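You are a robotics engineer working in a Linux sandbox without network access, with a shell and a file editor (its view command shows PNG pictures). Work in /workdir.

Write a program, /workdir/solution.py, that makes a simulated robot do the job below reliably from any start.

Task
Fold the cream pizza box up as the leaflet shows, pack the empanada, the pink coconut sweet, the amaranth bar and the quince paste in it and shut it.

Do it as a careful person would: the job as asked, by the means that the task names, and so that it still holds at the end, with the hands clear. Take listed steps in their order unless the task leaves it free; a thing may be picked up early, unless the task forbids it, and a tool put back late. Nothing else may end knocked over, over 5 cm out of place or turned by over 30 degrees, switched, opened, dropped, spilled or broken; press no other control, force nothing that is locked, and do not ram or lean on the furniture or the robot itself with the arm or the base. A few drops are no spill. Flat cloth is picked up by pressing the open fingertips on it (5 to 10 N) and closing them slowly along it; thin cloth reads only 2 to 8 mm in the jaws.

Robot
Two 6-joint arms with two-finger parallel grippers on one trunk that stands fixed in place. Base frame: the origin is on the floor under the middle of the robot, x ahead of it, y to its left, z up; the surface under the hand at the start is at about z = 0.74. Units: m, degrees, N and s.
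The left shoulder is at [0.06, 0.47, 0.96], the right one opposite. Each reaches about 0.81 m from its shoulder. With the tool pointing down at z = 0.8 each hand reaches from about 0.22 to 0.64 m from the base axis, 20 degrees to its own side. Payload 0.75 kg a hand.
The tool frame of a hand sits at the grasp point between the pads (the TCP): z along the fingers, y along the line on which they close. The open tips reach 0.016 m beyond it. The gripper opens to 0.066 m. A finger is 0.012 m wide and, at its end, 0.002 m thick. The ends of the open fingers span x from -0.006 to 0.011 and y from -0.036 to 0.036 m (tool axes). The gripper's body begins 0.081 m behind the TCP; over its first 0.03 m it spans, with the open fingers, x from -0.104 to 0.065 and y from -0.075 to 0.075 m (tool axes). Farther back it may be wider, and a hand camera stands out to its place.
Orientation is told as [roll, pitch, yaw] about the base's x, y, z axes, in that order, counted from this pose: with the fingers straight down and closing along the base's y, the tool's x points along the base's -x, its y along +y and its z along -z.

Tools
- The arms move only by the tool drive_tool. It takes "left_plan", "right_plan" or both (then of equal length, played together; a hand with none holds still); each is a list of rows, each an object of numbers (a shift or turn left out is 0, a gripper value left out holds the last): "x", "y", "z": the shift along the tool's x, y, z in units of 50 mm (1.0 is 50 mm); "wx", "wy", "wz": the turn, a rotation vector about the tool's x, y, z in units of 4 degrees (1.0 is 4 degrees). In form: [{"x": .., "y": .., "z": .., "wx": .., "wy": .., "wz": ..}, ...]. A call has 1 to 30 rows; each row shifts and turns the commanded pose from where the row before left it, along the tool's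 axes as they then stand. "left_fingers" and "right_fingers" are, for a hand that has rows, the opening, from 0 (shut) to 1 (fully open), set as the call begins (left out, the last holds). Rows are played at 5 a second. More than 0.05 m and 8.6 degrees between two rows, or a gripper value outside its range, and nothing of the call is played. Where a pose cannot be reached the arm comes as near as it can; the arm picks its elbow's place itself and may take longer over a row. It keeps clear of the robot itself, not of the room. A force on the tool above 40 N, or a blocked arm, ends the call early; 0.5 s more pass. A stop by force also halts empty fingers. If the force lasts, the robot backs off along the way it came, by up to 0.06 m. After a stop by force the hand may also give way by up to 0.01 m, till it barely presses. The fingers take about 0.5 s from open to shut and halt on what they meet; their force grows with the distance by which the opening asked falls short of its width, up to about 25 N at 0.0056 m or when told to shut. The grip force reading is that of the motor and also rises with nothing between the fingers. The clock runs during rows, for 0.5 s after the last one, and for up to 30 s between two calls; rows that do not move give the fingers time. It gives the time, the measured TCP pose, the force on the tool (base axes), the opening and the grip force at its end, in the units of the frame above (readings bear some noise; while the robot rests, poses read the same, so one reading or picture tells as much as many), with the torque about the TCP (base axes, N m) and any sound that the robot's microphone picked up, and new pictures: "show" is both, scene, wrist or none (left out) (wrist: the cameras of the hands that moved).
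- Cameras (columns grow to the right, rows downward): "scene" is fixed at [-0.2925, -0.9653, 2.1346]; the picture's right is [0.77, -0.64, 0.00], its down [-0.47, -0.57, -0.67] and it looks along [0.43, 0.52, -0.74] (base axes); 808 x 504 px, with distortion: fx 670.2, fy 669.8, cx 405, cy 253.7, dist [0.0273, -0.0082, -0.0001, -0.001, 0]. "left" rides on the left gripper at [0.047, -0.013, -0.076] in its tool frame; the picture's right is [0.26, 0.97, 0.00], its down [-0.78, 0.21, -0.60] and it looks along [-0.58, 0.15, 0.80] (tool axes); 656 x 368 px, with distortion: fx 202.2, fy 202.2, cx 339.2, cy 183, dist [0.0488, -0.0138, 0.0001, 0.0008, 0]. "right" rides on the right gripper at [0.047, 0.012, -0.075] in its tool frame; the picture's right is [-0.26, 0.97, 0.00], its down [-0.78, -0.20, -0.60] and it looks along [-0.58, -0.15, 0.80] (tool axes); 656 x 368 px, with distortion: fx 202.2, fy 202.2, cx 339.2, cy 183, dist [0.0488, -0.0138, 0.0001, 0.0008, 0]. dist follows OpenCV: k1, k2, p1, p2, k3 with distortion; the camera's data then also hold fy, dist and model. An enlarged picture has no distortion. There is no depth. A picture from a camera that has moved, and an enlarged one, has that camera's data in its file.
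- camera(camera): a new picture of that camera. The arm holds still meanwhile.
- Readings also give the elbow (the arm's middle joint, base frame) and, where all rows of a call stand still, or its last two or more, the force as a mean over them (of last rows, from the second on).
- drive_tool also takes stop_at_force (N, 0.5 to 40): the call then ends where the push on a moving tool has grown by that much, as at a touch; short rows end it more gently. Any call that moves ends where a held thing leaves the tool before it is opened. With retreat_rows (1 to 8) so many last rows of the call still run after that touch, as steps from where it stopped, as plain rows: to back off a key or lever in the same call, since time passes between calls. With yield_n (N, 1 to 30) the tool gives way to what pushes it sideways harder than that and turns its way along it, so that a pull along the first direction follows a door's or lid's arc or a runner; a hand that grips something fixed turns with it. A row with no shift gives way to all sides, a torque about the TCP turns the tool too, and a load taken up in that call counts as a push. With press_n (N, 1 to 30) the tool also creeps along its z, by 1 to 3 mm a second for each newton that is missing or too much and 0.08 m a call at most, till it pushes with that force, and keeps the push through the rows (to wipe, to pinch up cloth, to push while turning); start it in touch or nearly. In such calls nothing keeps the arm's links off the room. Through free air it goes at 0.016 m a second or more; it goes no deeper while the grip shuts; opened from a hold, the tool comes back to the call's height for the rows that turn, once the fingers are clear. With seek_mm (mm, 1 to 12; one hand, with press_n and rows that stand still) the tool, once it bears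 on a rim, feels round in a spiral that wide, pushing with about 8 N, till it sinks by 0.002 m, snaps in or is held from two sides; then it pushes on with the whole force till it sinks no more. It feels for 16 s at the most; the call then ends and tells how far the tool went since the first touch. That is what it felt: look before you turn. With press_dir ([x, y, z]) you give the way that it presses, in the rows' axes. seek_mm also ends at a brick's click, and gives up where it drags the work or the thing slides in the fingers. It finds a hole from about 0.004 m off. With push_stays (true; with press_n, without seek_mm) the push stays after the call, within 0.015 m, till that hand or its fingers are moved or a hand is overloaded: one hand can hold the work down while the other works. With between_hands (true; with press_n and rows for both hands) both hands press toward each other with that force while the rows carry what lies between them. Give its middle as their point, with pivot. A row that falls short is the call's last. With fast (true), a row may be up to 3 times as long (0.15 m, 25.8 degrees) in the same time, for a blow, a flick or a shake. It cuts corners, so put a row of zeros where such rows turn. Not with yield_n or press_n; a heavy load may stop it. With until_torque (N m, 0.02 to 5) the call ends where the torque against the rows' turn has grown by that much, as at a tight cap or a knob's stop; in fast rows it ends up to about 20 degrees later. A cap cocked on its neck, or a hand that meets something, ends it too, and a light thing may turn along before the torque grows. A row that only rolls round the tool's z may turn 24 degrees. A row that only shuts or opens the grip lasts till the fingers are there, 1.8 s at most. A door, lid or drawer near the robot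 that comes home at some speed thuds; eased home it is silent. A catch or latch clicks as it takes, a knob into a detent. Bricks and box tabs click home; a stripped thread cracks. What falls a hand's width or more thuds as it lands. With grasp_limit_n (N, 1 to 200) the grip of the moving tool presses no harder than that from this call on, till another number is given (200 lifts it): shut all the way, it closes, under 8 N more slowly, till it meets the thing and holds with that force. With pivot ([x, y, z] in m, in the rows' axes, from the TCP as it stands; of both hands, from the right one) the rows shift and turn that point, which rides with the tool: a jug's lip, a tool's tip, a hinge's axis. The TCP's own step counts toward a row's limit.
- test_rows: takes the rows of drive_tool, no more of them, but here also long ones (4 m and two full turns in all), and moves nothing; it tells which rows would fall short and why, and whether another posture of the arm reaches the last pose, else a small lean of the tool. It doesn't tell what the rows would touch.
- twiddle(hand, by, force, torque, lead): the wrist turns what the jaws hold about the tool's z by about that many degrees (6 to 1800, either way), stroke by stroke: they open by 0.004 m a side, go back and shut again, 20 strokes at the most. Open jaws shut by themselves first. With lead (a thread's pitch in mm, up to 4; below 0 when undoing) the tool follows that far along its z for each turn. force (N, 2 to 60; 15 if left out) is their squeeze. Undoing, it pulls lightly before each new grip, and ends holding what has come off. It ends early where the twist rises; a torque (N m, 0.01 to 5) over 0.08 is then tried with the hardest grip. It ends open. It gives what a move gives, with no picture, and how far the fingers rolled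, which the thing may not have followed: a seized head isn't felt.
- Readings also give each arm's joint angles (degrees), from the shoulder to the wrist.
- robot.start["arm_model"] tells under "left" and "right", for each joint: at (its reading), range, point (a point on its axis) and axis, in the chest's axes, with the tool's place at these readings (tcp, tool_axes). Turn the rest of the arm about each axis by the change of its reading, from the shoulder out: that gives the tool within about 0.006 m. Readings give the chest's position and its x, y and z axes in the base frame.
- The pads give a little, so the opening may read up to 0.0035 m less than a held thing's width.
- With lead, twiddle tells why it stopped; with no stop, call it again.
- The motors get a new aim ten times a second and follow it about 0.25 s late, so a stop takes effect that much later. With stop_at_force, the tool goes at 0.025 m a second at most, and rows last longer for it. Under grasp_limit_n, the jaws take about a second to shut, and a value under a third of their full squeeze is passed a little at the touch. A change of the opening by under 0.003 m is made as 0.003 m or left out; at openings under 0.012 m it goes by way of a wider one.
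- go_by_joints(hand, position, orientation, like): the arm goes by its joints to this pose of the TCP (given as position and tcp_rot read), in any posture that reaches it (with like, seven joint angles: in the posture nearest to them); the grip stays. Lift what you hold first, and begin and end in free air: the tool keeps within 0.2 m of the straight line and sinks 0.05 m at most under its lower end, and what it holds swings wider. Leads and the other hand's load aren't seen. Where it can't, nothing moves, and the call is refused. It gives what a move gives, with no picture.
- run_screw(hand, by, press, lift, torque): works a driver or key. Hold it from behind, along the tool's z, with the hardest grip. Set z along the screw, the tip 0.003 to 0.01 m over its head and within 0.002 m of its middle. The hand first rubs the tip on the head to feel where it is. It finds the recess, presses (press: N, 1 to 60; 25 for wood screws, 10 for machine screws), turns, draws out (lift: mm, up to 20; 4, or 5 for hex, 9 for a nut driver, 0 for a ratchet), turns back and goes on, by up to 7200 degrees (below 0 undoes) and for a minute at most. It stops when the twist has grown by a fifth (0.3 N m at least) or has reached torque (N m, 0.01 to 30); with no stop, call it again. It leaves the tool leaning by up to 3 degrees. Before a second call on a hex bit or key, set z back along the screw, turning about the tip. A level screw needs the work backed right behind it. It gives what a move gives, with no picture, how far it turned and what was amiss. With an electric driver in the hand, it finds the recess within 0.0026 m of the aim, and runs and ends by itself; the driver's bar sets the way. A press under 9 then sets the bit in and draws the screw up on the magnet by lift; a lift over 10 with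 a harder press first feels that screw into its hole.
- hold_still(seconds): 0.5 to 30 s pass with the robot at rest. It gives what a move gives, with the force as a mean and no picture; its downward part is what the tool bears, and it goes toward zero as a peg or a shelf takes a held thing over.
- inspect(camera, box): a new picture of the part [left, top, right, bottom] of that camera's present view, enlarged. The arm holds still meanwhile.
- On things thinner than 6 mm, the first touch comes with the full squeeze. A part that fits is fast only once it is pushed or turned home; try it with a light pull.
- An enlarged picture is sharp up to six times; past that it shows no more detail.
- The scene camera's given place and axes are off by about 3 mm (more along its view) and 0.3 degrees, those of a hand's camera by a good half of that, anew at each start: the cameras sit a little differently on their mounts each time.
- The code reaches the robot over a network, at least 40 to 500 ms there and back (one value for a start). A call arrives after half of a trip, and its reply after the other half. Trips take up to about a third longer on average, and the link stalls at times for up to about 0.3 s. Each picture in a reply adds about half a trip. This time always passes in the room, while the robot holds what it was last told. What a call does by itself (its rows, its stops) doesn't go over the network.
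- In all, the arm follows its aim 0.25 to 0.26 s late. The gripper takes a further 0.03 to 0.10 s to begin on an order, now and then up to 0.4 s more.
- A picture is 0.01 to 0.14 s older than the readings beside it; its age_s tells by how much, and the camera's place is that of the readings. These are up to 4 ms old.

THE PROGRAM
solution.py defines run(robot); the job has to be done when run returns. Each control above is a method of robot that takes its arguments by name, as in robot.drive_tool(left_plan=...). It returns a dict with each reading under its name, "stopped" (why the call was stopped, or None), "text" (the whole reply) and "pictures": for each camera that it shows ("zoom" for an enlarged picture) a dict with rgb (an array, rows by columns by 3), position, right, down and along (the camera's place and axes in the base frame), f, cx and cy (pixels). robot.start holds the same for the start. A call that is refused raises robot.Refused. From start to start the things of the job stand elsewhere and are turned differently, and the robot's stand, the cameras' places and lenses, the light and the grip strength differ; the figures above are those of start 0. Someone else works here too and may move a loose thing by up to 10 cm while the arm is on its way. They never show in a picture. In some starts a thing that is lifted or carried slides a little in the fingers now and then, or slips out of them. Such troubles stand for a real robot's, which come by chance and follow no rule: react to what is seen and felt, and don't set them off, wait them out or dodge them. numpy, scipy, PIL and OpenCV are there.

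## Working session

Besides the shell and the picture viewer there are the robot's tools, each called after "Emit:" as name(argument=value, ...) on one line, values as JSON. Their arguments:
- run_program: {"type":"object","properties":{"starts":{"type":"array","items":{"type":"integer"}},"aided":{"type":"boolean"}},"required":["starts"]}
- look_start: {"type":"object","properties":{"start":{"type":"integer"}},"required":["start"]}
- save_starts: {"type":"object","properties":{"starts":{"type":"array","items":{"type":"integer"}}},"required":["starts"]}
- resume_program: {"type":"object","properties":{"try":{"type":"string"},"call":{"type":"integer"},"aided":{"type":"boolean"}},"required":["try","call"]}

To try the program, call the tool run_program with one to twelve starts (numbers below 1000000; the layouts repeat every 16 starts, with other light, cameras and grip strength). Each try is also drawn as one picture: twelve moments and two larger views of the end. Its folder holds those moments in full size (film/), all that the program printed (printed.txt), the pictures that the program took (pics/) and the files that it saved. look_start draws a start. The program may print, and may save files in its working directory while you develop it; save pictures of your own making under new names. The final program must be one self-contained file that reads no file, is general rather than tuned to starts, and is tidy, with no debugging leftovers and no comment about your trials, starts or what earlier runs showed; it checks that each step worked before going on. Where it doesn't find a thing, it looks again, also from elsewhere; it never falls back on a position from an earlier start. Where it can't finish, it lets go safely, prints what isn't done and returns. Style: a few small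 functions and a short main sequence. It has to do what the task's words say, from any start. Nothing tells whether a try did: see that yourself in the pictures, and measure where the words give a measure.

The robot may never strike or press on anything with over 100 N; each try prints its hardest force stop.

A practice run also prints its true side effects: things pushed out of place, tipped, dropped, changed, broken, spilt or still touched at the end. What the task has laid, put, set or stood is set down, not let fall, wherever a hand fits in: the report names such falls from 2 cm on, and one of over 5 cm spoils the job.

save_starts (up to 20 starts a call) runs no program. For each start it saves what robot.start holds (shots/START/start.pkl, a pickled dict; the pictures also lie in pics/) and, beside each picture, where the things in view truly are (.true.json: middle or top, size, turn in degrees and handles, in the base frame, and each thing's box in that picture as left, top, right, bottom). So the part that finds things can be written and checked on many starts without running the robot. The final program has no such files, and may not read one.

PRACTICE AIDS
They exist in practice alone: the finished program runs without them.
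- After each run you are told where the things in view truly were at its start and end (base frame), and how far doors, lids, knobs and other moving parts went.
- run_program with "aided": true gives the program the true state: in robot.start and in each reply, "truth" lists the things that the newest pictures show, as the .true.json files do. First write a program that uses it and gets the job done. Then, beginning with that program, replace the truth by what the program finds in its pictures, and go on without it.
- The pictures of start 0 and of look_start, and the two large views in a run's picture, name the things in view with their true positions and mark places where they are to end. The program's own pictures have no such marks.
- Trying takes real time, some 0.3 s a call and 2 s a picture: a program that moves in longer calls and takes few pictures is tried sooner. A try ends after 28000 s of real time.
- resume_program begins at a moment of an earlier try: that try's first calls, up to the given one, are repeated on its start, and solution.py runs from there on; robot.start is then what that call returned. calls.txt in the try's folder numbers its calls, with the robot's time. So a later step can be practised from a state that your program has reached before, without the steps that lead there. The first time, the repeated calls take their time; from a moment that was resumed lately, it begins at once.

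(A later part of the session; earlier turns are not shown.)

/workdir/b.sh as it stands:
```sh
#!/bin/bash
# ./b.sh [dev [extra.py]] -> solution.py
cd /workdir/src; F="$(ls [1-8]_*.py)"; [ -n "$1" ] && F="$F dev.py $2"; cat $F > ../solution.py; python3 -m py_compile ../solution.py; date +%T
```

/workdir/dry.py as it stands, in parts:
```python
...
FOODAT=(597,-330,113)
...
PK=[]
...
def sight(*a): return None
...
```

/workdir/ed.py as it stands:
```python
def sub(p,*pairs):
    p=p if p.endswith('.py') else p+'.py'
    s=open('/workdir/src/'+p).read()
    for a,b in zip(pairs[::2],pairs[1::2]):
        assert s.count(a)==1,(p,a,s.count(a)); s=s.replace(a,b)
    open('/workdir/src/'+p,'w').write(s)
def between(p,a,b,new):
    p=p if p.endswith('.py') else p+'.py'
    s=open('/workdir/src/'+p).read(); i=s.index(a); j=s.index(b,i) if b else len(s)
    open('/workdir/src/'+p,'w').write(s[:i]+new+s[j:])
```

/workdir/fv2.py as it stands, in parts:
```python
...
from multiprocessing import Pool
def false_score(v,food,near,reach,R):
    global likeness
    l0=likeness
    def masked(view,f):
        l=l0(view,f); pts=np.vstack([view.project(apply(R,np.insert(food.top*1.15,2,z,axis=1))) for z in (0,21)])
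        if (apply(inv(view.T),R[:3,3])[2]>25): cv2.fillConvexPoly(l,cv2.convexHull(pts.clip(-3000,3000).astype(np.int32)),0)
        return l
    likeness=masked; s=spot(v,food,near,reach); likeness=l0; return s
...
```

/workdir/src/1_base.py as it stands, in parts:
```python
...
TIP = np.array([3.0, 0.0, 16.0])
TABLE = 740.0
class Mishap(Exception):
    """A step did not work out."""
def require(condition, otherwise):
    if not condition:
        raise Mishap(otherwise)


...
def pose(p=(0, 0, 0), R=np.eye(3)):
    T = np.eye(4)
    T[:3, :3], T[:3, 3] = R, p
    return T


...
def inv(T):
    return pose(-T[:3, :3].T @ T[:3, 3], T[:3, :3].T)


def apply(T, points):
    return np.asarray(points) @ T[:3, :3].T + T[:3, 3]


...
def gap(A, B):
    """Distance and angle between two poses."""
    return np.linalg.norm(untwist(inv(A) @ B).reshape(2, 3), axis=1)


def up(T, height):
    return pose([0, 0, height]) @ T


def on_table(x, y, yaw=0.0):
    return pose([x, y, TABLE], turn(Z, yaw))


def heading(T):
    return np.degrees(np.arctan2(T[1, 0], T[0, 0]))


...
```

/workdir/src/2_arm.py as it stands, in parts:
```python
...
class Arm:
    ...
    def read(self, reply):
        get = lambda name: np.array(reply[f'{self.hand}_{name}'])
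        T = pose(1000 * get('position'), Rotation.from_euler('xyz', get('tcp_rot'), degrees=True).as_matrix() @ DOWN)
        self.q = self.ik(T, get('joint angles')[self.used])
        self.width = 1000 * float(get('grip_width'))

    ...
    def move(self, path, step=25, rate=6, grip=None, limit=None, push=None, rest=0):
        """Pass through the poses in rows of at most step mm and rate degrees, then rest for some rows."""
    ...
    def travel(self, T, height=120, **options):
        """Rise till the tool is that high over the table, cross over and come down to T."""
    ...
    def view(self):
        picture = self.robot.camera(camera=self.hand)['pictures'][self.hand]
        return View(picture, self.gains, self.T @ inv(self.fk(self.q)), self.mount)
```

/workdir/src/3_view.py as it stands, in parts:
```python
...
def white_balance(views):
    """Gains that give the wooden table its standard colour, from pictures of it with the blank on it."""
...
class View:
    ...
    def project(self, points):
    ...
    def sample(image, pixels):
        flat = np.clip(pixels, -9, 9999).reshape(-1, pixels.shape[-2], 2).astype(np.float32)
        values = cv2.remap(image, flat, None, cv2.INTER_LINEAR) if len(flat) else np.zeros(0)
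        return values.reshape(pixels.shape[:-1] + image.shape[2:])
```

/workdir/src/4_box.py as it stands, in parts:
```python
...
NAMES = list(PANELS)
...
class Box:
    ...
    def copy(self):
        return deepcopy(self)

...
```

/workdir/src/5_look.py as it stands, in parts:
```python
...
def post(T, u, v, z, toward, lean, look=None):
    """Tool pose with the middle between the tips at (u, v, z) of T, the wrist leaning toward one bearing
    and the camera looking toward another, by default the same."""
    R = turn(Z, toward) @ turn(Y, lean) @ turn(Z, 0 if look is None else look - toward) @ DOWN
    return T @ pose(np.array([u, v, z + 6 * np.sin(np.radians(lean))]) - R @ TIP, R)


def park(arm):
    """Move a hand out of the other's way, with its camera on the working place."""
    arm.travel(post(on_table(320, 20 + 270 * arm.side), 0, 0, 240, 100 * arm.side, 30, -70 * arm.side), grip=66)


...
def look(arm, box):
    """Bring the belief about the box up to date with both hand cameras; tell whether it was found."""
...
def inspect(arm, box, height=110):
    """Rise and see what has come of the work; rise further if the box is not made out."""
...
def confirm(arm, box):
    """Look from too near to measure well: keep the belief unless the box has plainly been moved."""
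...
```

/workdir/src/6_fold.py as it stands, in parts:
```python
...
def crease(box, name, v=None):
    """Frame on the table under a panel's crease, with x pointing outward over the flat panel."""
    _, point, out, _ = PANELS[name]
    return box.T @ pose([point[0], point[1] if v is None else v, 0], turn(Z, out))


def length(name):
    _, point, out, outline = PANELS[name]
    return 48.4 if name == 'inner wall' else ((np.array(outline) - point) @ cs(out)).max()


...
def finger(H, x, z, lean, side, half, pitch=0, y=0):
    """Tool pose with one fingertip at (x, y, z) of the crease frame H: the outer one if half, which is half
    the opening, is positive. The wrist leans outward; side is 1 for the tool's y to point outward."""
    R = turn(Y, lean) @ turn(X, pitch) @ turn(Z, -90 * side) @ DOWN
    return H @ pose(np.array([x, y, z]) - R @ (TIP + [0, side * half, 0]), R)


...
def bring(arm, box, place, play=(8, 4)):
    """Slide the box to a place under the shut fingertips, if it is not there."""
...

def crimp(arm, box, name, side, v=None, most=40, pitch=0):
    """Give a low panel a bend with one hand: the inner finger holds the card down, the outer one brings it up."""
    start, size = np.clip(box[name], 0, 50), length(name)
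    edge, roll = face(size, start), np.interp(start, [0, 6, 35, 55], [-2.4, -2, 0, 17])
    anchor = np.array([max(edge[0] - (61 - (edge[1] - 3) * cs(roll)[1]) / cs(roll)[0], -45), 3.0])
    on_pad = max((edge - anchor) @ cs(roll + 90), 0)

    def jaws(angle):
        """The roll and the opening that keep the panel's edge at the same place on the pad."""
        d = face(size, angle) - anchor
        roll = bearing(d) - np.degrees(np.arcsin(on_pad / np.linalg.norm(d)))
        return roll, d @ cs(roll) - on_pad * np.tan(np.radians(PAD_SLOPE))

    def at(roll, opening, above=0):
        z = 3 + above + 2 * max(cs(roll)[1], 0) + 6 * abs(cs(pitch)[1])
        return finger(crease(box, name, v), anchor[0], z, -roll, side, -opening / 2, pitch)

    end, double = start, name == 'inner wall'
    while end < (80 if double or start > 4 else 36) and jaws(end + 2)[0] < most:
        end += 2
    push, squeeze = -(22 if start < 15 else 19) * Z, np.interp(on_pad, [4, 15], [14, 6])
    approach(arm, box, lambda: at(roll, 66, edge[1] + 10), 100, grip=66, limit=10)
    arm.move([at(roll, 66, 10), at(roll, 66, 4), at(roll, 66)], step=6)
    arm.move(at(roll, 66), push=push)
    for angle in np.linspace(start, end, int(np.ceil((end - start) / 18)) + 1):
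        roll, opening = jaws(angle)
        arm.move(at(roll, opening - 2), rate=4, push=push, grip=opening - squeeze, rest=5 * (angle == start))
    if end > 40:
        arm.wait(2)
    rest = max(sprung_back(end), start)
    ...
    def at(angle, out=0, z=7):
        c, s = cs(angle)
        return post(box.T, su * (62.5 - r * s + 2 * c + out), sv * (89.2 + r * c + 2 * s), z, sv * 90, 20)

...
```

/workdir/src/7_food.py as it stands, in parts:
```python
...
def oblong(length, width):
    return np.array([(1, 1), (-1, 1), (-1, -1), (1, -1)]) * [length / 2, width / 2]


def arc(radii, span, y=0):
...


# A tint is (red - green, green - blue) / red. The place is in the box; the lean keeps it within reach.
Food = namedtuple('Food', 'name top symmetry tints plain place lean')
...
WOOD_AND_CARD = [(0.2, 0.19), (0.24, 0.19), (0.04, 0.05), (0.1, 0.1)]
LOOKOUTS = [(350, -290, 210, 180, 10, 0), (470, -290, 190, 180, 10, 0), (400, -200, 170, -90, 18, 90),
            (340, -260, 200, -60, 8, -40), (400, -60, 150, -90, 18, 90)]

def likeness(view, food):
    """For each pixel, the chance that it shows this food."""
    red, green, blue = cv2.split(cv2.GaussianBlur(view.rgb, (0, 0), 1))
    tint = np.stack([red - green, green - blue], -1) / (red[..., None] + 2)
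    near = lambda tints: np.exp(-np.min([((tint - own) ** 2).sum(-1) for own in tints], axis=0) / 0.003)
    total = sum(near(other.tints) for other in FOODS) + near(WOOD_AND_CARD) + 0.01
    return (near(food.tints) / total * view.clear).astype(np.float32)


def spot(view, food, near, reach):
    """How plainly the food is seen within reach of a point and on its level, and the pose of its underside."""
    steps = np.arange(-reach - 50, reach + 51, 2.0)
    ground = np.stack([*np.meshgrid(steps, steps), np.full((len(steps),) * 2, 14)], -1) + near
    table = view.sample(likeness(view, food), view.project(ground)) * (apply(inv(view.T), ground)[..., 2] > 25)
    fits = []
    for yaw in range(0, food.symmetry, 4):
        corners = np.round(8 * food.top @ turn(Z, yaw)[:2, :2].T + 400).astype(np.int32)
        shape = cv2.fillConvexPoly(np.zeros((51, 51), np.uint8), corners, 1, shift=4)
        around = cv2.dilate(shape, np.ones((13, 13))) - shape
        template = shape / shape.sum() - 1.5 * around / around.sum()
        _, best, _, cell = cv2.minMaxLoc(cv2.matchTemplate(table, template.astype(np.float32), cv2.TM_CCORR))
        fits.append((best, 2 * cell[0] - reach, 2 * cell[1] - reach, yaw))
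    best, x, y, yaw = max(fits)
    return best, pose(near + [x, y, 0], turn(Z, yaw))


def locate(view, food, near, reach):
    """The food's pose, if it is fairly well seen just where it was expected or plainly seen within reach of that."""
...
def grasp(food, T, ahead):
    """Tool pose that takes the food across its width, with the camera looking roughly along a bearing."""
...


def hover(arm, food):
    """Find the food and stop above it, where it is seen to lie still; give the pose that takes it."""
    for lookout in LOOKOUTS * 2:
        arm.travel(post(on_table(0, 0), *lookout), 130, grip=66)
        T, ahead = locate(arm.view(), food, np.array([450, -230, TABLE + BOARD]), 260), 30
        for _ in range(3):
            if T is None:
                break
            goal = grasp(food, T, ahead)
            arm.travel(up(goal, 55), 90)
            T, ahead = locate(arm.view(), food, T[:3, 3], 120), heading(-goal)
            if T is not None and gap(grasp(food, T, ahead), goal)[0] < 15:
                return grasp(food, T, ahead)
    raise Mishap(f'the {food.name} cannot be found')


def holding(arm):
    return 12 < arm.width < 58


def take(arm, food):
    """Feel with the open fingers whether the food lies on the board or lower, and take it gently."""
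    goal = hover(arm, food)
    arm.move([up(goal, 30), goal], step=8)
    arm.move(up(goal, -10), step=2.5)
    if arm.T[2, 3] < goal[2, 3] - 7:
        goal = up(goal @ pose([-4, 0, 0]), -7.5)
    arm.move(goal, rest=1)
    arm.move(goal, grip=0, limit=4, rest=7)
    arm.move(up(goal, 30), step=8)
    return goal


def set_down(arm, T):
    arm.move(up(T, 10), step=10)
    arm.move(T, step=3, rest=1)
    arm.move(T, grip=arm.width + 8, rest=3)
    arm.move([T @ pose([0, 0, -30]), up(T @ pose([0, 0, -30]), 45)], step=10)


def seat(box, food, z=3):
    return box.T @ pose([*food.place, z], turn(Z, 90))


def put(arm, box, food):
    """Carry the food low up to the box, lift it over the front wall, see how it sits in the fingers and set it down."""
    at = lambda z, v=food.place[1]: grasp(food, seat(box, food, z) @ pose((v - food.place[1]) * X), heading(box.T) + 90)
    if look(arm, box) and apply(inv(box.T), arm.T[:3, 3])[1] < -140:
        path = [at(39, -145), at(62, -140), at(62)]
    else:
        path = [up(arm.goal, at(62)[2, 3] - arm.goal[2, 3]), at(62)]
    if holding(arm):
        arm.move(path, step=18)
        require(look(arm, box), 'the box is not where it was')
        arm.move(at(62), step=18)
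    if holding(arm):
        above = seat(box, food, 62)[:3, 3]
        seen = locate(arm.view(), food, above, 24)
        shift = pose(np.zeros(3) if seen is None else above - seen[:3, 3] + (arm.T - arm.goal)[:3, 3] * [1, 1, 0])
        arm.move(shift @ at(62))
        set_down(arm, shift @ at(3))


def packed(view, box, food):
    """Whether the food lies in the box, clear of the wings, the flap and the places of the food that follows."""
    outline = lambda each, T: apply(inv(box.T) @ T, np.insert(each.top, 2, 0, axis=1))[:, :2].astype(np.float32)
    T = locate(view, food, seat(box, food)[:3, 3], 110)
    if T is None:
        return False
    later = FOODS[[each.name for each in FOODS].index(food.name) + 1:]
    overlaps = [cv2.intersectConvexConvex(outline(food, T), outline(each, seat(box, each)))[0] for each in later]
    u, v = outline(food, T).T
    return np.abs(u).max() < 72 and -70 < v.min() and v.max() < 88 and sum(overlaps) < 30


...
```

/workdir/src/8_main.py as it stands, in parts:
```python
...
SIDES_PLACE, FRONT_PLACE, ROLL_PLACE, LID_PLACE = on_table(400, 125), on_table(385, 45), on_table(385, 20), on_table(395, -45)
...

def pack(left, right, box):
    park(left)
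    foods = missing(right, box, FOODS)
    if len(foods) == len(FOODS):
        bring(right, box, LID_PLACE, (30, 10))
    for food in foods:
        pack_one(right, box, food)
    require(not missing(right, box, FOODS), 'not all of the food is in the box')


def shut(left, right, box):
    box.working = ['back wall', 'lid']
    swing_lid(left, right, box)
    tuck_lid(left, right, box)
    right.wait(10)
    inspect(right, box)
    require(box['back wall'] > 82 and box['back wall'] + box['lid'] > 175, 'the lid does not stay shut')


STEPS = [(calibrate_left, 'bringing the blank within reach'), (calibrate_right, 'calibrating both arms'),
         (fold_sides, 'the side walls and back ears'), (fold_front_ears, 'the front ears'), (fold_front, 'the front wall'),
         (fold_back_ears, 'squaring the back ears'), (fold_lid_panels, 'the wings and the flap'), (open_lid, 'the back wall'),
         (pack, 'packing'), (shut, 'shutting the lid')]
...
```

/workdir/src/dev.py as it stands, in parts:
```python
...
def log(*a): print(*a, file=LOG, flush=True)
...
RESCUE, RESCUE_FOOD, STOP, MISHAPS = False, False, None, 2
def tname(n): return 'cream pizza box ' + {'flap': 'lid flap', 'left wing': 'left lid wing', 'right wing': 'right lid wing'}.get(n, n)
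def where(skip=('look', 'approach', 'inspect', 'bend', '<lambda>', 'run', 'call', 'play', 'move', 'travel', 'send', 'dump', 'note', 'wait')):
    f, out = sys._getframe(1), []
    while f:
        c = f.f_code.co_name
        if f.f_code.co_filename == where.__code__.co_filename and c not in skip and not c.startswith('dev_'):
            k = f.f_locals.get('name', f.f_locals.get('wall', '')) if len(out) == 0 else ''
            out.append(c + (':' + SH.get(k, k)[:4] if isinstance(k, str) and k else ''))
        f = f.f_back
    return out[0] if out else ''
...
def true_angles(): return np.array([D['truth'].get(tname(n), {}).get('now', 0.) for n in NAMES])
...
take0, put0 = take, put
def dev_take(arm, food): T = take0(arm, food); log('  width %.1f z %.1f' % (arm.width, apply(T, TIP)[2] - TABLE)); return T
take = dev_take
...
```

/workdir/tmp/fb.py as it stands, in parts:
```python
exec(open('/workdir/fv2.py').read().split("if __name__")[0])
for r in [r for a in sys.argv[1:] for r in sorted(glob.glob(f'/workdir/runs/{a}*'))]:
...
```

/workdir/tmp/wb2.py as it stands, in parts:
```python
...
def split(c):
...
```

```bash
cd /workdir && cat > tmp/e.py <<'EOF'
from ed import *
between('7_food', "# A tint is", "LOOKOUTS =", '''# A tint is (red - green, green - blue) / red. Where the quince paste mirrors a lamp it is as pink as the sweet,
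# and only its dark rim tells them apart.
TINTS = {'brown': [(0.28, 0.3), (0.33, 0.34)], 'yellow': [(0.11, 0.22)],
         'red': [(0.2, -0.11), (0.28, -0.15), (0.3, -0.06), (0.38, -0.04), (0.46, -0.02), (0.54, 0.02), (0.66, 0.07)],
         'wood and card': [(0.14, 0.17), (0.18, 0.19), (0.24, 0.19), (0.04, 0.05), (0.1, 0.1)]}
# Plain is the score of a plain sighting. The place is in the box; the hand's lean keeps it within reach.
Food = namedtuple('Food', 'name top symmetry colour dark plain place lean')
FOODS = [Food('empanada', arc([39.5, 37], 180, -18.5), 360, 'brown', None, 0.45, (-31, 35), 18),
         Food('amaranth bar', oblong(70, 36), 180, 'yellow', None, 0.35, (32, 38), 18),
         Food('pink coconut sweet', arc([23, 23], 345), 1, 'red', False, 0.45, (-27, -36), 8),
         Food('quince paste', oblong(50, 36), 180, 'red', True, 0.5, (32, -35), 8)]
BOARD = 9
''')
between('7_food', "def likeness(view, food):", "    fits = []", '''def likeness(view, food, ground):
    """For points of a 2 mm grid, the chance that the picture shows this food there."""
    pixels = view.project(ground)
    seen = view.sample(view.clear, pixels) * (apply(inv(view.T), ground)[..., 2] > 25)
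    red, green, blue = cv2.split(view.sample(cv2.GaussianBlur(view.rgb, (0, 0), 1), pixels))
    tint = np.stack([red - green, green - blue], -1) / (red[..., None] + 2)
    near = {colour: np.exp(-np.min([((tint - own) ** 2).sum(-1) for own in tints], axis=0) / 0.0015)
            for colour, tints in TINTS.items()}
    chance = seen * near[food.colour] / (sum(near.values()) + 1e-4)
    if food.dark is not None:
        chance *= (cv2.blur(chance * (tint[..., 0] > 0.47), (25, 25)) > 0.02) == food.dark
    return chance.astype(np.float32)


def spot(view, food, near, reach):
    """How plainly the food is seen within reach of a point and on its level, and the pose of its underside."""
    steps = np.arange(-reach - 50, reach + 51, 2.0)
    table = likeness(view, food, np.stack([*np.meshgrid(steps, steps), np.full((len(steps),) * 2, 14)], -1) + near)
''')
sub('7_food', "cv2.matchTemplate(table, template.astype", "cv2.matchTemplate(table, template.astype")
EOF
PYTHONPATH=. python3 tmp/e.py && python3 - <<'EOF'
s=open('/workdir/fv2.py').read()
i=s.index('def false_score'); j=s.index('def one')
s=s[:i]+'''def false_score(v,food,near,reach,R):
    c=v.clear.copy(); pts=np.vstack([v.project(apply(R,np.insert(food.top*1.15,2,z,axis=1))) for z in (0,21)])
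    if (apply(inv(v.T),R[:3,3])[2]>25): cv2.fillConvexPoly(v.clear,cv2.convexHull(pts.clip(-3000,3000).astype(np.int32)),0)
    s=spot(v,food,near,reach); v.clear=c; return s
'''+s[j:]
open('/workdir/fv2.py','w').write(s)
EOF
python3 fv2.py 059 061 063 067
```

```text
amar hover 9 true 0.41(06720:110) 0.52(06729:120) med 0.64 | false 0.09(05910:104) 0.08(05910:103) err 5.7
amar hover0 26 true 0.48(06729:119) 0.54(06724:145) med 0.58 | false 0.05(0619:115) 0.04(06315:119) err 5.7
amar packed 26 true 0.44(06729:139) 0.48(06729:124) med 0.67 | false 0.05(06724:106) 0.04(06726:102) err 2.0
amar put 6 true 0.44(06716:117) 0.46(06729:123) med 0.54 | false 0.01(0619:119) 0.01(06315:123) err 3.4
empa hover 9 true 0.86(06724:110) 0.86(05911:136) med 0.88 | false 0.10(05911:136) 0.05(06720:104) err 3.1
empa hover0 9 true 0.69(06716:107) 0.77(06729:113) med 0.85 | false 0.20(06724:109) 0.19(06315:113) err 4.5
empa packed 29 true 0.85(05911:162) 0.85(05911:172) med 0.88 | false 0.30(06720:099) 0.25(06724:105) err 4.5
empa put 7 true 0.74(06724:113) 0.76(06315:117) med 0.79 | false 0.02(06724:113) 0.02(06720:107) err 7.1
pink hover 11 true 0.72(06720:152) 0.73(06720:178) med 0.93 | false 0.01(06726:118) 0.00(05910:109) err 4.0
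pink hover0 8 true 0.80(06729:125) 0.83(06720:151) med 0.90 | false 0.25(06726:117) 0.17(05910:108) err 4.6
pink packed 31 true 0.80(06729:140) 0.82(0619:136) med 0.92 | false 0.71(06720:138) 0.49(06726:103) err 2.0
pink put 6 true 0.79(06315:129) 0.84(06729:129) med 0.85 | false 0.00(0619:125) 0.00(06720:121) err 5.2
quin hover 11 true 0.83(05910:146) 0.85(05910:130) med 0.88 | false 0.49(06315:132) 0.33(06726:125) err 2.8
quin hover0 11 true 0.82(05911:150) 0.82(05910:113) med 0.87 | false 0.37(05910:129) 0.36(05910:145) err 5.7
quin packed 31 true 0.00(05911:175) 0.29(06720:133) med 0.79 | false 0.00(05910:096) 0.00(05910:122) err 6.3
quin put 4 true 0.60(06729:135) 0.62(0619:131) med 0.65 | false 0.00(0619:131) 0.00(06315:135) err 8.8
```

```bash
cd /workdir && cat > tmp/e.py <<'EOF'
from ed import *
sub('7_food', "'yellow', None, 0.35", "'yellow', None, 0.25", "'red', False, 0.45", "'red', False, 0.55", "'red', True, 0.5,", "'red', True, 0.6,")
between('7_food', "def hover(arm, food):", "def set_down(", '''def hover(arm, food):
    """Find the food and stop above it, where it is seen to lie still; give its pose, or None."""
    for lookout in LOOKOUTS * 2:
        arm.travel(post(on_table(0, 0), *lookout), 130, grip=66)
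        T, ahead = locate(arm.view(), food, np.array([450, -210, TABLE + BOARD]), 280), 30
        for _ in range(3):
            if T is None:
                break
            goal = grasp(food, T, ahead)
            arm.travel(up(goal, 55), 90)
            T, ahead = locate(arm.view(), food, T[:3, 3], 120), heading(-goal)
            if T is not None and gap(grasp(food, T, ahead), goal)[0] < 15:
                return T
    return None


def holding(arm):
    return 12 < arm.width < 58


def take(arm, food, T, margin):
    """Feel with the open fingers for the level that the food lies on and take it gently; give the pose
    in which it was taken, or None if something is under a fingertip."""
    goal = grasp(food, T, heading(-arm.goal))
    arm.move([up(goal, 35), up(goal, 18)], step=8, grip=np.ptp(food.top[:, 1]) + margin, rest=1)
    for height in range(14, -11, -4):
        before = arm.T[2, 3]
        arm.move(up(goal, height), rest=1)
        if arm.T[2, 3] > max(before - 1.5, arm.goal[2, 3] + 2):
            break
    if arm.T[2, 3] > goal[2, 3] + 2:
        return arm.move(up(goal, 55), step=8)
    if arm.T[2, 3] < goal[2, 3] - 7:
        goal = up(goal @ pose([-4, 0, 0]), -7.5)
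    arm.move(goal, rest=1)
    arm.move(goal, grip=0, limit=4, rest=7)
    arm.move(up(goal, 30), step=8)
    return goal


''')
sub('7_food', "    if look(arm, box) and apply(inv(box.T), arm.T", "    if confirm(arm, box) and apply(inv(box.T), arm.T",
"""        require(look(arm, box), 'the box is not where it was')
        arm.move(at(62), step=18)
""", """        require(confirm(arm, box), 'the box is not where it was')
        arm.move(at(62), step=18)
""", """        set_down(arm, shift @ at(3))
""", """        if set_down(arm, shift @ at(3)):
            box.contents.add(food.name)
""")
between('7_food', "def set_down(", "def seat(", '''def set_down(arm, T):
    """Lower the hand, let go and draw back; tell whether it held something till then."""
    arm.move(up(T, 10), step=10)
    arm.move(T, step=3, rest=1)
    held = holding(arm)
    arm.move(T, grip=arm.width + 8, rest=3)
    arm.move([T @ pose([0, 0, -30]), up(T @ pose([0, 0, -30]), 45)], step=10)
    return held


''')
between('7_food', "def packed(view, box, food):", "", '''def well_placed(box, food, T):
    """Whether food with this pose lies in the box, clear of the wings, the flap and the places of the food to come."""
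    outline = lambda each, T: apply(inv(box.T) @ T, np.insert(each.top, 2, 0, axis=1))[:, :2].astype(np.float32)
    to_come = [each for each in FOODS if each is not food and each.name not in box.contents]
    overlaps = [cv2.intersectConvexConvex(outline(food, T), outline(each, seat(box, each)))[0] for each in to_come]
    u, v = outline(food, T).T
    return np.abs(u).max() < 72 and -70 < v.min() and v.max() < 88 and sum(overlaps) < 30


def packed(view, box, food):
    T = locate(view, food, seat(box, food)[:3, 3], 110)
    return T is not None and well_placed(box, food, T)


def missing(arm, box, foods):
    """Which of these foods are not seen to be packed from any of several places."""
    for stance in ((0, -20, 140, -90, 8, 90), (35, -35, 90, -90, 8, 90), (-30, 0, 110, -90, 18, 90)):
        if foods:
            arm.travel(post(box.T, *stance), grip=66)
            require(confirm(arm, box), 'the box is not where it was')
            view = arm.view()
            foods = [food for food in foods if not packed(view, box, food)]
    return foods


def carry(arm, box, food, taken):
    """Put the food into the box, or else back where it was taken."""
    box.contents.discard(food.name)
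    try:
        put(arm, box, food)
    except Mishap:
        if holding(arm):
            arm.travel(up(taken, 30), 90)
            set_down(arm, taken)
        raise


def pack_one(arm, box, food):
    """Move the food until it is seen to be packed, or is felt to be set down in the box and seen nowhere else."""
    for margin in (24, 24, 14, 10, 10):
        T = hover(arm, food)
        if T is None:
            return require(food.name in box.contents, f'the {food.name} cannot be found')
        if well_placed(box, food, T):
            return box.contents.add(food.name)
        taken = take(arm, food, T, margin)
        if taken is not None:
            carry(arm, box, food, taken)
            if food.name in box.contents and (packed(arm.view(), box, food) or not missing(arm, box, [food])):
                return
    raise Mishap(f'the {food.name} is not in the box')

''')
between('8_main', "def pack(left, right, box):", "def shut(", '''def pack(left, right, box):
    park(left)
    right.travel(post(box.T, 0, -70, 150, -90, 18, 90), grip=66)
    inspect(right, box)
    if not box.contents:
        bring(right, box, LID_PLACE, (30, 10))
    for food in FOODS:
        if food.name not in box.contents:
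            pack_one(right, box, food)
    for food in missing(right, box, FOODS):
        pack_one(right, box, food)


''')
sub('dev', "def dev_take(arm, food): T = take0(arm, food); log('  width %.1f z %.1f' % (arm.width, apply(T, TIP)[2] - TABLE)); return T",
 "def dev_take(arm, *a): T = take0(arm, *a); log('  BLOCKED' if T is None else '  width %.1f z %.1f' % (arm.width, apply(T, TIP)[2] - TABLE)); return T",
 "('look', 'approach',", "('look', 'confirm', 'approach',")
# crimp variation
sub('6_fold', "def crimp(arm, box, name, side, v=None, most=40, pitch=0):", "def crimp(arm, box, name, side, v=None, most=40, pitch=0, dip=0, grip=10):",
"""        return finger(crease(box, name, v), anchor[0], z, -roll, side, -opening / 2, pitch)""",
"""        return finger(crease(box, name, v), anchor[0], z, dip - roll, side, -opening / 2, pitch)""",
"100, grip=66, limit=10)", "100, grip=66, limit=grip)")
EOF
PYTHONPATH=. python3 tmp/e.py && cat > src/x_crimp.py <<'EOF'

def fold_lid_panels(left, right, box):
    bring(left, box, LID_PLACE)
    park(right)
    box.working = ['left wing']
    for k in VARIANTS:
        crimp(left, box, 'left wing', **dict(dict(side=-1, v=240), **k)); log('VARIANT', k, true_angles()[NAMES.index('left wing')])
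        if true_angles()[NAMES.index('left wing')] > 5: break
VARIANTS = [dict(), dict(dip=-1.0), dict(v=225), dict(grip=13), dict(dip=1.3), dict(dip=2.5), dict(pitch=5)]
STEPS[6] = (fold_lid_panels, ''); STOP, MISHAPS = 'fold_lid_panels', 0
EOF
./b.sh dev x_crimp.py; grep -n "hold_still" runs/067_start23/calls.txt | awk '$2>744 && $2<748'; awk '$2>744 && $2<748' runs/067_start23/calls.txt
```

```text
23:37:38
439:439 746.4 s hold_still
435 744.4 s drive_tool
436 744.5 s camera
437 744.6 s camera
438 745.3 s camera
439 746.4 s hold_still
```

Emit:
resume_program(try="067_start23", call=439, aided=true)

```text
start 23: the program ran to its end; ended at 869 s after 103 calls; force stops 1, the hardest at 40 N; side effects: none; picture: runs/070_start23/film.png
truly, at the start (base frame, m): cream pizza box middle [0.465, 0.104, 0.741], turned 1.0 degrees; empanada middle [0.337, -0.304, 0.759], turned -177.0 degrees; cream pizza box inside top [0.465, 0.106, 0.743], turned 1.0 degrees; pink coconut sweet middle [0.326, -0.218, 0.759], turned 93.0 degrees; amaranth bar middle [0.429, -0.213, 0.758], turned 179.0 degrees; quince paste middle [0.44, -0.296, 0.758], turned -173.0 degrees; sweets board middle [0.383, -0.257, 0.744], turned 93.0 degrees; cream pizza box left front ear middle [0.362, -0.011, 0.741], turned to -0.0 degrees (shut 90.0, open 0.0); cream pizza box left side middle [0.359, 0.102, 0.741], turned to 0.0 degrees (shut 90.0, open 0.0); cream pizza box front wall middle [0.468, -0.007, 0.741], turned to -0.0 degrees (shut 90.0, open 0.0); cream pizza box left back ear middle [0.356, 0.212, 0.741], turned to 0.0 degrees (shut 90.0, open 0.0); cream pizza box wall top middle [0.469, -0.035, 0.741], turned to -0.0 degrees (shut 90.0, open 0.0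); cream pizza box inner wall middle [0.469, -0.062, 0.741], turned to 0.0 degrees (shut 90.0, open 0.0); cream pizza box back wall middle [0.462, 0.216, 0.741], turned to -0.0 degrees (shut 90.0, open 0.0); cream pizza box right front ear middle [0.574, -0.005, 0.741], turned to -0.0 degrees (shut 90.0, open 0.0); cream pizza box right side middle [0.571, 0.107, 0.741], turned to 0.0 degrees (shut 90.0, open 0.0)
truly, at the end (base frame, m): cream pizza box middle [0.396, -0.039, 0.742], turned -2.0 degrees; empanada middle [0.337, -0.304, 0.759], turned -177.0 degrees; cream pizza box inside top [0.396, -0.037, 0.743], turned -2.0 degrees; pink coconut sweet middle [0.326, -0.218, 0.759], turned 93.0 degrees; amaranth bar middle [0.429, -0.213, 0.758], turned 179.0 degrees; quince paste middle [0.44, -0.296, 0.758], turned -173.0 degrees; cream pizza box lid middle [0.403, 0.178, 0.741], turned to 0.0 degrees (shut 90.0, open 0.0); cream pizza box left lid wing middle [0.307, 0.184, 0.745], turned to 9.3 degrees (shut 90.0, open 0.0); cream pizza box lid flap middle [0.406, 0.28, 0.742], turned to 0.1 degrees (shut 90.0, open 0.0); cream pizza box right lid wing middle [0.499, 0.179, 0.742], turned to 0.1 degrees (shut 90.0, open 0.0); cream pizza box back wall middle [0.4, 0.073, 0.742], turned to -0.0 degrees (shut 90.0, open 0.0); cream pizza box left back ear middle [0.345, 0.047, 0.766], turned to 88.2 degrees (shut 90.0, open 0.0); cream pizza box right back ear middle [0.453, 0.043, 0.766], turned to 90.1 degrees (shut 90.0, open 0.0); cream pizza box left side middle [0.315, -0.036, 0.766], turned to 89.4 degrees (shut 90.0, open 0.0); cream pizza box wall top middle [0.394, -0.122, 0.791], turned to 78.6 degrees (shut 90.0, open 0.0); sweets board middle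 [0.383, -0.257, 0.744], turned 93.0 degrees
truly, parts that move: cream pizza box left front ear turns from 90 (shut) to 0 (open) degrees: -0 at the start, -23.5 to 135.8 on the way, 89.6 at the end; cream pizza box left side turns from 90 (shut) to 0 (open) degrees: 0 at the start, 0 to 139.1 on the way, 89.4 at the end; cream pizza box front wall turns from 90 (shut) to 0 (open) degrees: -0 at the start, -0.1 to 91.3 on the way, 89.5 at the end; cream pizza box left back ear turns from 90 (shut) to 0 (open) degrees: 0 at the start, -9.5 to 156.6 on the way, 88.2 at the end; cream pizza box wall top turns from 90 (shut) to 0 (open) degrees: -0 at the start, -0 to 80.6 on the way, 78.6 at the end; cream pizza box inner wall turns from 90 (shut) to 0 (open) degrees: 0 at the start, -0.1 to 148.3 on the way, 100.3 at the end; cream pizza box back wall turns from 90 (shut) to 0 (open) degrees: -0 at the start, -0.1 to 0.1 on the way, -0 at the end; cream pizza box right front ear turns from 90 (shut) to 0 (open) degrees: -0 at the start, -24.2 to 138.7 on the way, 89.6 at the end
```

```bash
cd /workdir && cat runs/070_start23/log.txt; grep -E "crimp" runs/070_start23/trace.txt | grep -E " l[346] " | grep -v ":7[0-9][0-9] " | cut -c17-110 | awk 'NR<60' | grep -vE "7[0-9]\.[0-9]\] -|,[5-9][0-9]\.[0-9]\]"
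```

```text
56 bring  moved [2 6 1]
VARIANT {} 0.1
VARIANT {'dip': -1.0} 0.2
VARIANT {'v': 225} 0.1
VARIANT {'grip': 13} 0.2
66 crimp:WL WL9
VARIANT {'dip': 1.3} 9.3
MARK fold_lid_panels 868.9 [396. -39.] -2 FW90 WT79 IW100 SL89 FL90 BL88 WL9 SR90 FR90 BR90 57:33
873 l3 +[-59,240,3.4] -[-125,241,0.7] w66.1 g0 F[2,-1,4] |F|5/5  
877 l6 +[-60,241,2.6] -[-117,241,-0.1] w56.7 g10 F[-6,4,18] |F|19/4  
877 l4 +[-60,241,3.1] -[-107,241,10.6] w47.7 g0 F[-2,3,14] |F|14/4  box390,-39,-1 
877 l4 +[-59,241,3.4] -[-100,241,19.2] w43.9 g0 F[-7,5,15] |F|18/3  
883 l3 +[-60,240,3.1] -[-118,241,14.8] w58.7 g0 F[7,-8,4] |F|11/4  box392,-40,-1 
873 l3 +[-60,239,3.1] -[-125,239,1.6] w65.3 g0 F[0,-1,9] |F|9/2  
877 l6 +[-60,239,2.8] -[-117,239,1.7] w57.2 g8 F[0,-0,16] |F|16/3  
877 l4 +[-60,239,3.1] -[-105,239,11.1] w46.1 g1 F[-4,3,13] |F|14/3  box390,-39,-1 
877 l4 +[-60,239,3.3] -[-99,239,19.4] w42.7 g0 F[-6,4,12] |F|14/3  
883 l3 +[-61,239,2.9] -[-117,239,15.9] w58.0 g0 F[5,-8,5] |F|10/2  box392,-39,-1 
873 l3 +[-60,224,2.8] -[-127,224,0.3] w66.1 g0 F[0,-1,4] |F|5/1  
877 l6 +[-61,224,2.5] -[-117,225,0.4] w56.2 g10 F[-6,6,18] |F|20/1  
877 l4 +[-60,224,2.9] -[-106,225,10.7] w46.6 g0 F[-0,1,15] |F|15/2  
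877 l4 +[-60,224,3.3] -[-100,225,18.8] w42.8 g0 F[-7,4,14] |F|16/2  
883 l3 +[-61,224,3.1] -[-118,224,14.8] w58.5 g0 F[5,-9,6] |F|11/2  
873 l3 +[-58,240,3.1] -[-124,240,0.4] w66.1 g0 F[1,-1,4] |F|5/1  
877 l6 +[-59,240,2.7] -[-117,240,0.4] w57.8 g13 F[-6,5,16] |F|18/2  
877 l3 +[-59,240,2.6] -[-116,240,8.3] w57.2 g11 F[-9,7,18] |F|21/1 WL12 
877 l3 +[-60,240,3.1] -[-104,240,13.5] w44.8 g0 F[-4,5,15] |F|16/2 WL0 
877 l3 +[-60,240,3.4] -[-101,240,19.6] w44.3 g0 F[-7,6,16] |F|19/1  
883 l3 +[-58,240,3.0] -[-115,241,14.8] w58.0 g0 F[7,-7,5] |F|11/1  
873 l3 +[-59,239,3.8] -[-125,240,-0.1] w66.1 g0 F[-1,2,10] |F|10/1  
877 l6 +[-63,240,2.8] -[-115,240,-0.0] w52.2 g8 F[-6,3,19] |F|20/1  
877 l4 +[-63,240,3.0] -[-114,240,10.7] w51.5 g8 F[-10,6,17] |F|21/1 WL15 
877 l4 +[-63,239,3.3] -[-110,240,21.1] w50.0 g8 F[-14,7,22] |F|28/1 WL31 
883 l3 +[-64,240,3.1] -[-122,240,13.7] w58.5 g0 F[5,-8,4] |F|11/1 WL9 box396,-39,-1 
```

```bash
cd /workdir && cat > tmp/e.py <<'EOF'
from ed import *
sub('6_fold', "def crimp(arm, box, name, side, v=None, most=40, pitch=0, dip=0, grip=10):", "def crimp(arm, box, name, again, side, v=None, most=40, pitch=0):",
'''the inner finger holds the card down, the outer one brings it up."""
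    start, size = np.clip(box[name], 0, 50), length(name)
''', '''the inner finger holds the card down, the outer one brings it up.
    Where a flat panel has slipped from it before, the outer finger dips lower."""
    start, size = np.clip(box[name], 0, 50), length(name)
    dip, limit = ((0.3, 1.3, 2)[again % 3], 12) if start < 4 else (0, 10)
''', "limit=grip)", "limit=limit)")
s=open('/workdir/src/8_main.py').read()
import re
s=re.sub(r"lambda _: crimp\((\w+), box, ('[a-z ]+'), ", r"lambda again: crimp(\1, box, \2, again, ", s)
open('/workdir/src/8_main.py','w').write(s)
EOF
PYTHONPATH=. python3 tmp/e.py && grep -n "crimp" src/8_main.py && ./b.sh dev; timeout 500 python3 dry.py 2>&1 | tail -15
```

```text
36:    bend(box, 'right side', 8, lambda again: crimp(left, box, 'right side', again, 1, 55))
37:    bend(box, 'left side', 8, lambda again: crimp(left, box, 'left side', again, -1, 30))
51:    bend(box, 'inner wall', 22, lambda again: crimp(right, box, 'inner wall', again, -1, most=38, pitch=12), 6)
83:    bend(box, 'right wing', 8, lambda again: crimp(left, box, 'right wing', again, 1, 240))
84:    bend(box, 'flap', 8, lambda again: crimp(left, box, 'flap', again, 1))
85:    bend(box, 'left wing', 8, lambda again: crimp(left, box, 'left wing', again, -1, 240))
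23:59:08
    step(left,right,box)
    ~~~~^^^^^^^^^^^^^^^^
  File "/workdir/src/8_main.py", line 18, in calibrate_left
    calibrate(left, box, 30, 4)
    ~~~~~~~~~^^^^^^^^^^^^^^^^^^
  File "/workdir/dry.py", line 59, in calibrate
    try: c0(arm,box,play)
         ~~^^^^^^^^^^^^^^
  File "/workdir/src/5_look.py", line 45, in calibrate
    arm.gains = white_balance([view for _, view in shots])
                ~~~~~~~~~~~~~^^^^^^^^^^^^^^^^^^^^^^^^^^^^^
  File "/workdir/src/3_view.py", line 10, in white_balance
    pixels = view.project(ground)
             ^^^^^^^^^^^^
AttributeError: 'NoneType' object has no attribute 'project'
```

```bash
cd /workdir && cat dry.py
```

```text
"""Offline: run the steps with arms that follow perfectly; report reach and clearances per function."""
import sys, pickle, glob, numpy as np
from scipy.spatial import cKDTree
for f in sorted(glob.glob('/workdir/src/[1-8]_*.py')): exec(compile(open(f).read(),f,'exec'))
def block(x,y,z,s=9): return np.stack(np.meshgrid(*[np.linspace(a,b,max(2,int(abs(b-a)/s)+1)) for a,b in (x,y,z)]),-1).reshape(-1,3)
def cloud(w,hand):
    F=[[x,s*y,16-d] for s in (1,-1) for d in np.arange(0,88,6.) for x in np.linspace(-3-.37*d,9+.25*d,4) for y in (w/2+.08*min(d,60),w/2+min(2+.42*d,26))]
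    c=-13 if hand=='left' else 12
    return np.array(F),np.vstack([block((-18,18),(-76,76),(-72,-97)),block((-28,28),(-30,30),(-97,-165)),block((25,66),(c-22,c+22),(-72,-112)),block((-105,-68),(-22,22),(-95,-135)),block((-68,-28),(-15,15),(-115,-135))])
LIM={'low':45,'-xmax':-590,'platf':20,'limit':4,'j5':20,'apart':36,'-reach':-565,'card':10}
stats={}
def place():
    f=sys._getframe(); st=[]
    while f:
        if '/src/' in f.f_code.co_filename and '2_arm' not in f.f_code.co_filename and f.f_code.co_name not in('<lambda>','bend','approach','inspect','run'): st.append(f'{f.f_code.co_name}:{f.f_lineno}')
        f=f.f_back
    return '<'.join(st)
def note(k,v,x=''):
    if v<LIM[k.split()[-1]]:
        d=stats.setdefault(place(),{})
        if v<d.get(k,(9e9,))[0]: d[k]=(v,x)
GRID=np.stack([*np.meshgrid(np.arange(-135,136,7.),np.arange(-195,341,7.)),np.full((77,39),1.5)],-1).reshape(-1,3); GP=panel_at(GRID)
def check(a,q):
    C=[]
    for b,qq in ((a,q),(a.other,a.other.q)):
        T=b.true(qq); F,B=cloud(b.width,b.hand); _,p,_=b.chain(qq)
        C.append((apply(T,np.vstack([F,B])),np.vstack([np.linspace(p[2],p[4],25),np.linspace(p[4],apply(T,[0,0,-150]),5)]),apply(T,B),p))
    h=a.hand[0]; P,_,Bw,p=C[0]
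    note(h+' low',Bw[:,2].min()-740); note(h+' -xmax',-(P[:,0]-np.maximum(P[:,2]-740,0)*.3).max()) if P[P[:,0].argmax(),1]>-230 else 0
    note(h+' platf',np.hypot(np.maximum(Bw[:,0]-185,0),np.maximum(Bw[:,2]-840,0)).min())
    note(h+' limit',np.minimum(q-a.low,a.high-q).min(),' q%s'%q.astype(int)); note(h+' j5',abs(q[4])); note(h+' -reach',-np.linalg.norm(p[4]-p[1]))
    if BOX:
        fr=BOX[0].frames(); W=np.vstack([apply(fr[i],GRID[GP==i]) for i in range(15)]); note(h+' card',cKDTree(W).query(Bw)[0].min())
    for i,j,m in ((0,0,0),(1,0,35),(0,1,35),(1,1,70)): note('apart',cKDTree(C[0][i]).query(C[1][j])[0].min()-m)
lead0=Arm.lead
def lead(a,q,push): a.__dict__.setdefault('todo',[]).append(q); return lead0(a,q,push)
def play(a,commands,options):
    if a.hand+'_fingers' in options: a.width=options[a.hand+'_fingers']*66
    for q in a.todo: check(a,q)
    N[0]+=1; N[1]+=len(commands); a.todo=[]; a.q=a.aim; a.sent=commands[-1]
N=[0,0,0]; BOX=[]
def send(a,T): a.sent=T
Arm.lead,Arm.play,Arm.send,Arm.wait=lead,play,send,lambda a,s:None
def look(arm,box,*a,**k): N[2]+=1; return True
def hover(arm,food):
    for l in LOOKOUTS: arm.travel(post(on_table(0,0),*l),130,grip=66)
    g=grasp(food,up(on_table(*FOODAT),9),30); arm.travel(up(g,55),90); return g
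FOODAT=(597,-330,113)
def holding(a): return True
PK=[]
def packed(v,b,f): PK.append(1); return len(PK)>12
Arm.view=lambda a:None
CL=[]
def clicked(a): return bool(CL)
pf0=press_front
def press_front(*a): CL.append(1); pf0(*a)
def locate(*a): return None
def calibrate(arm,box,play,n=0,c0=calibrate):
    try: c0(arm,box,play)
    except Mishap as e:
        if 'reach' in str(e): raise
def sight(*a): return None
class Stub: start=pickle.load(open('/workdir/shots/1/start.pkl','rb'))
if __name__=='__main__':
    left,right=Arm(Stub,'left'),Arm(Stub,'right'); left.other,right.other=right,left
    box=Box(on_table(*map(float,sys.argv[1:4])) if len(sys.argv)>3 else on_table(430,63,1)); BOX.append(box)
    try:
        for step,_ in STEPS:
            step(left,right,box)
    finally:
        for k,d in stats.items(): print(k,'; '.join(f'{n}={v:.0f}{w}' for n,(v,w) in d.items()))
        print('moves, rows, looks',N)
```

```bash
cd /workdir && python3 - <<'EOF'
s=open('dry.py').read()
s=s.replace("def sight(*a): return None","def sight(*a): return None\ndef white_balance(v): return np.ones(3)")
s=s.replace("g=grasp(food,up(on_table(*FOODAT),9),30); arm.travel(up(g,55),90); return g","T=up(on_table(*FOODAT),9); arm.travel(up(grasp(food,T,30),55),90); return T")
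s=s.replace("return len(PK)>12","return True")
open('dry.py','w').write(s)
EOF
timeout 550 python3 dry.py 2>&1 | grep -E "pack|Error|moves|roll|File" | cut -c1-150 | tail -14
```

```text
roll_front:280<fold_front:65 apart=26
roll_front:282<fold_front:65 apart=31
roll_front:286<fold_front:65 r -reach=-566; apart=24
pack_one:186<pack:112 r -reach=-571
take:96<pack_one:191<pack:112 r -reach=-570
take:99<pack_one:191<pack:112 r -reach=-568
take:106<pack_one:191<pack:112 r -reach=-567
take:107<pack_one:191<pack:112 r -reach=-567
take:108<pack_one:191<pack:112 r -reach=-567
moves, rows, looks [500, 3670, 92]
```

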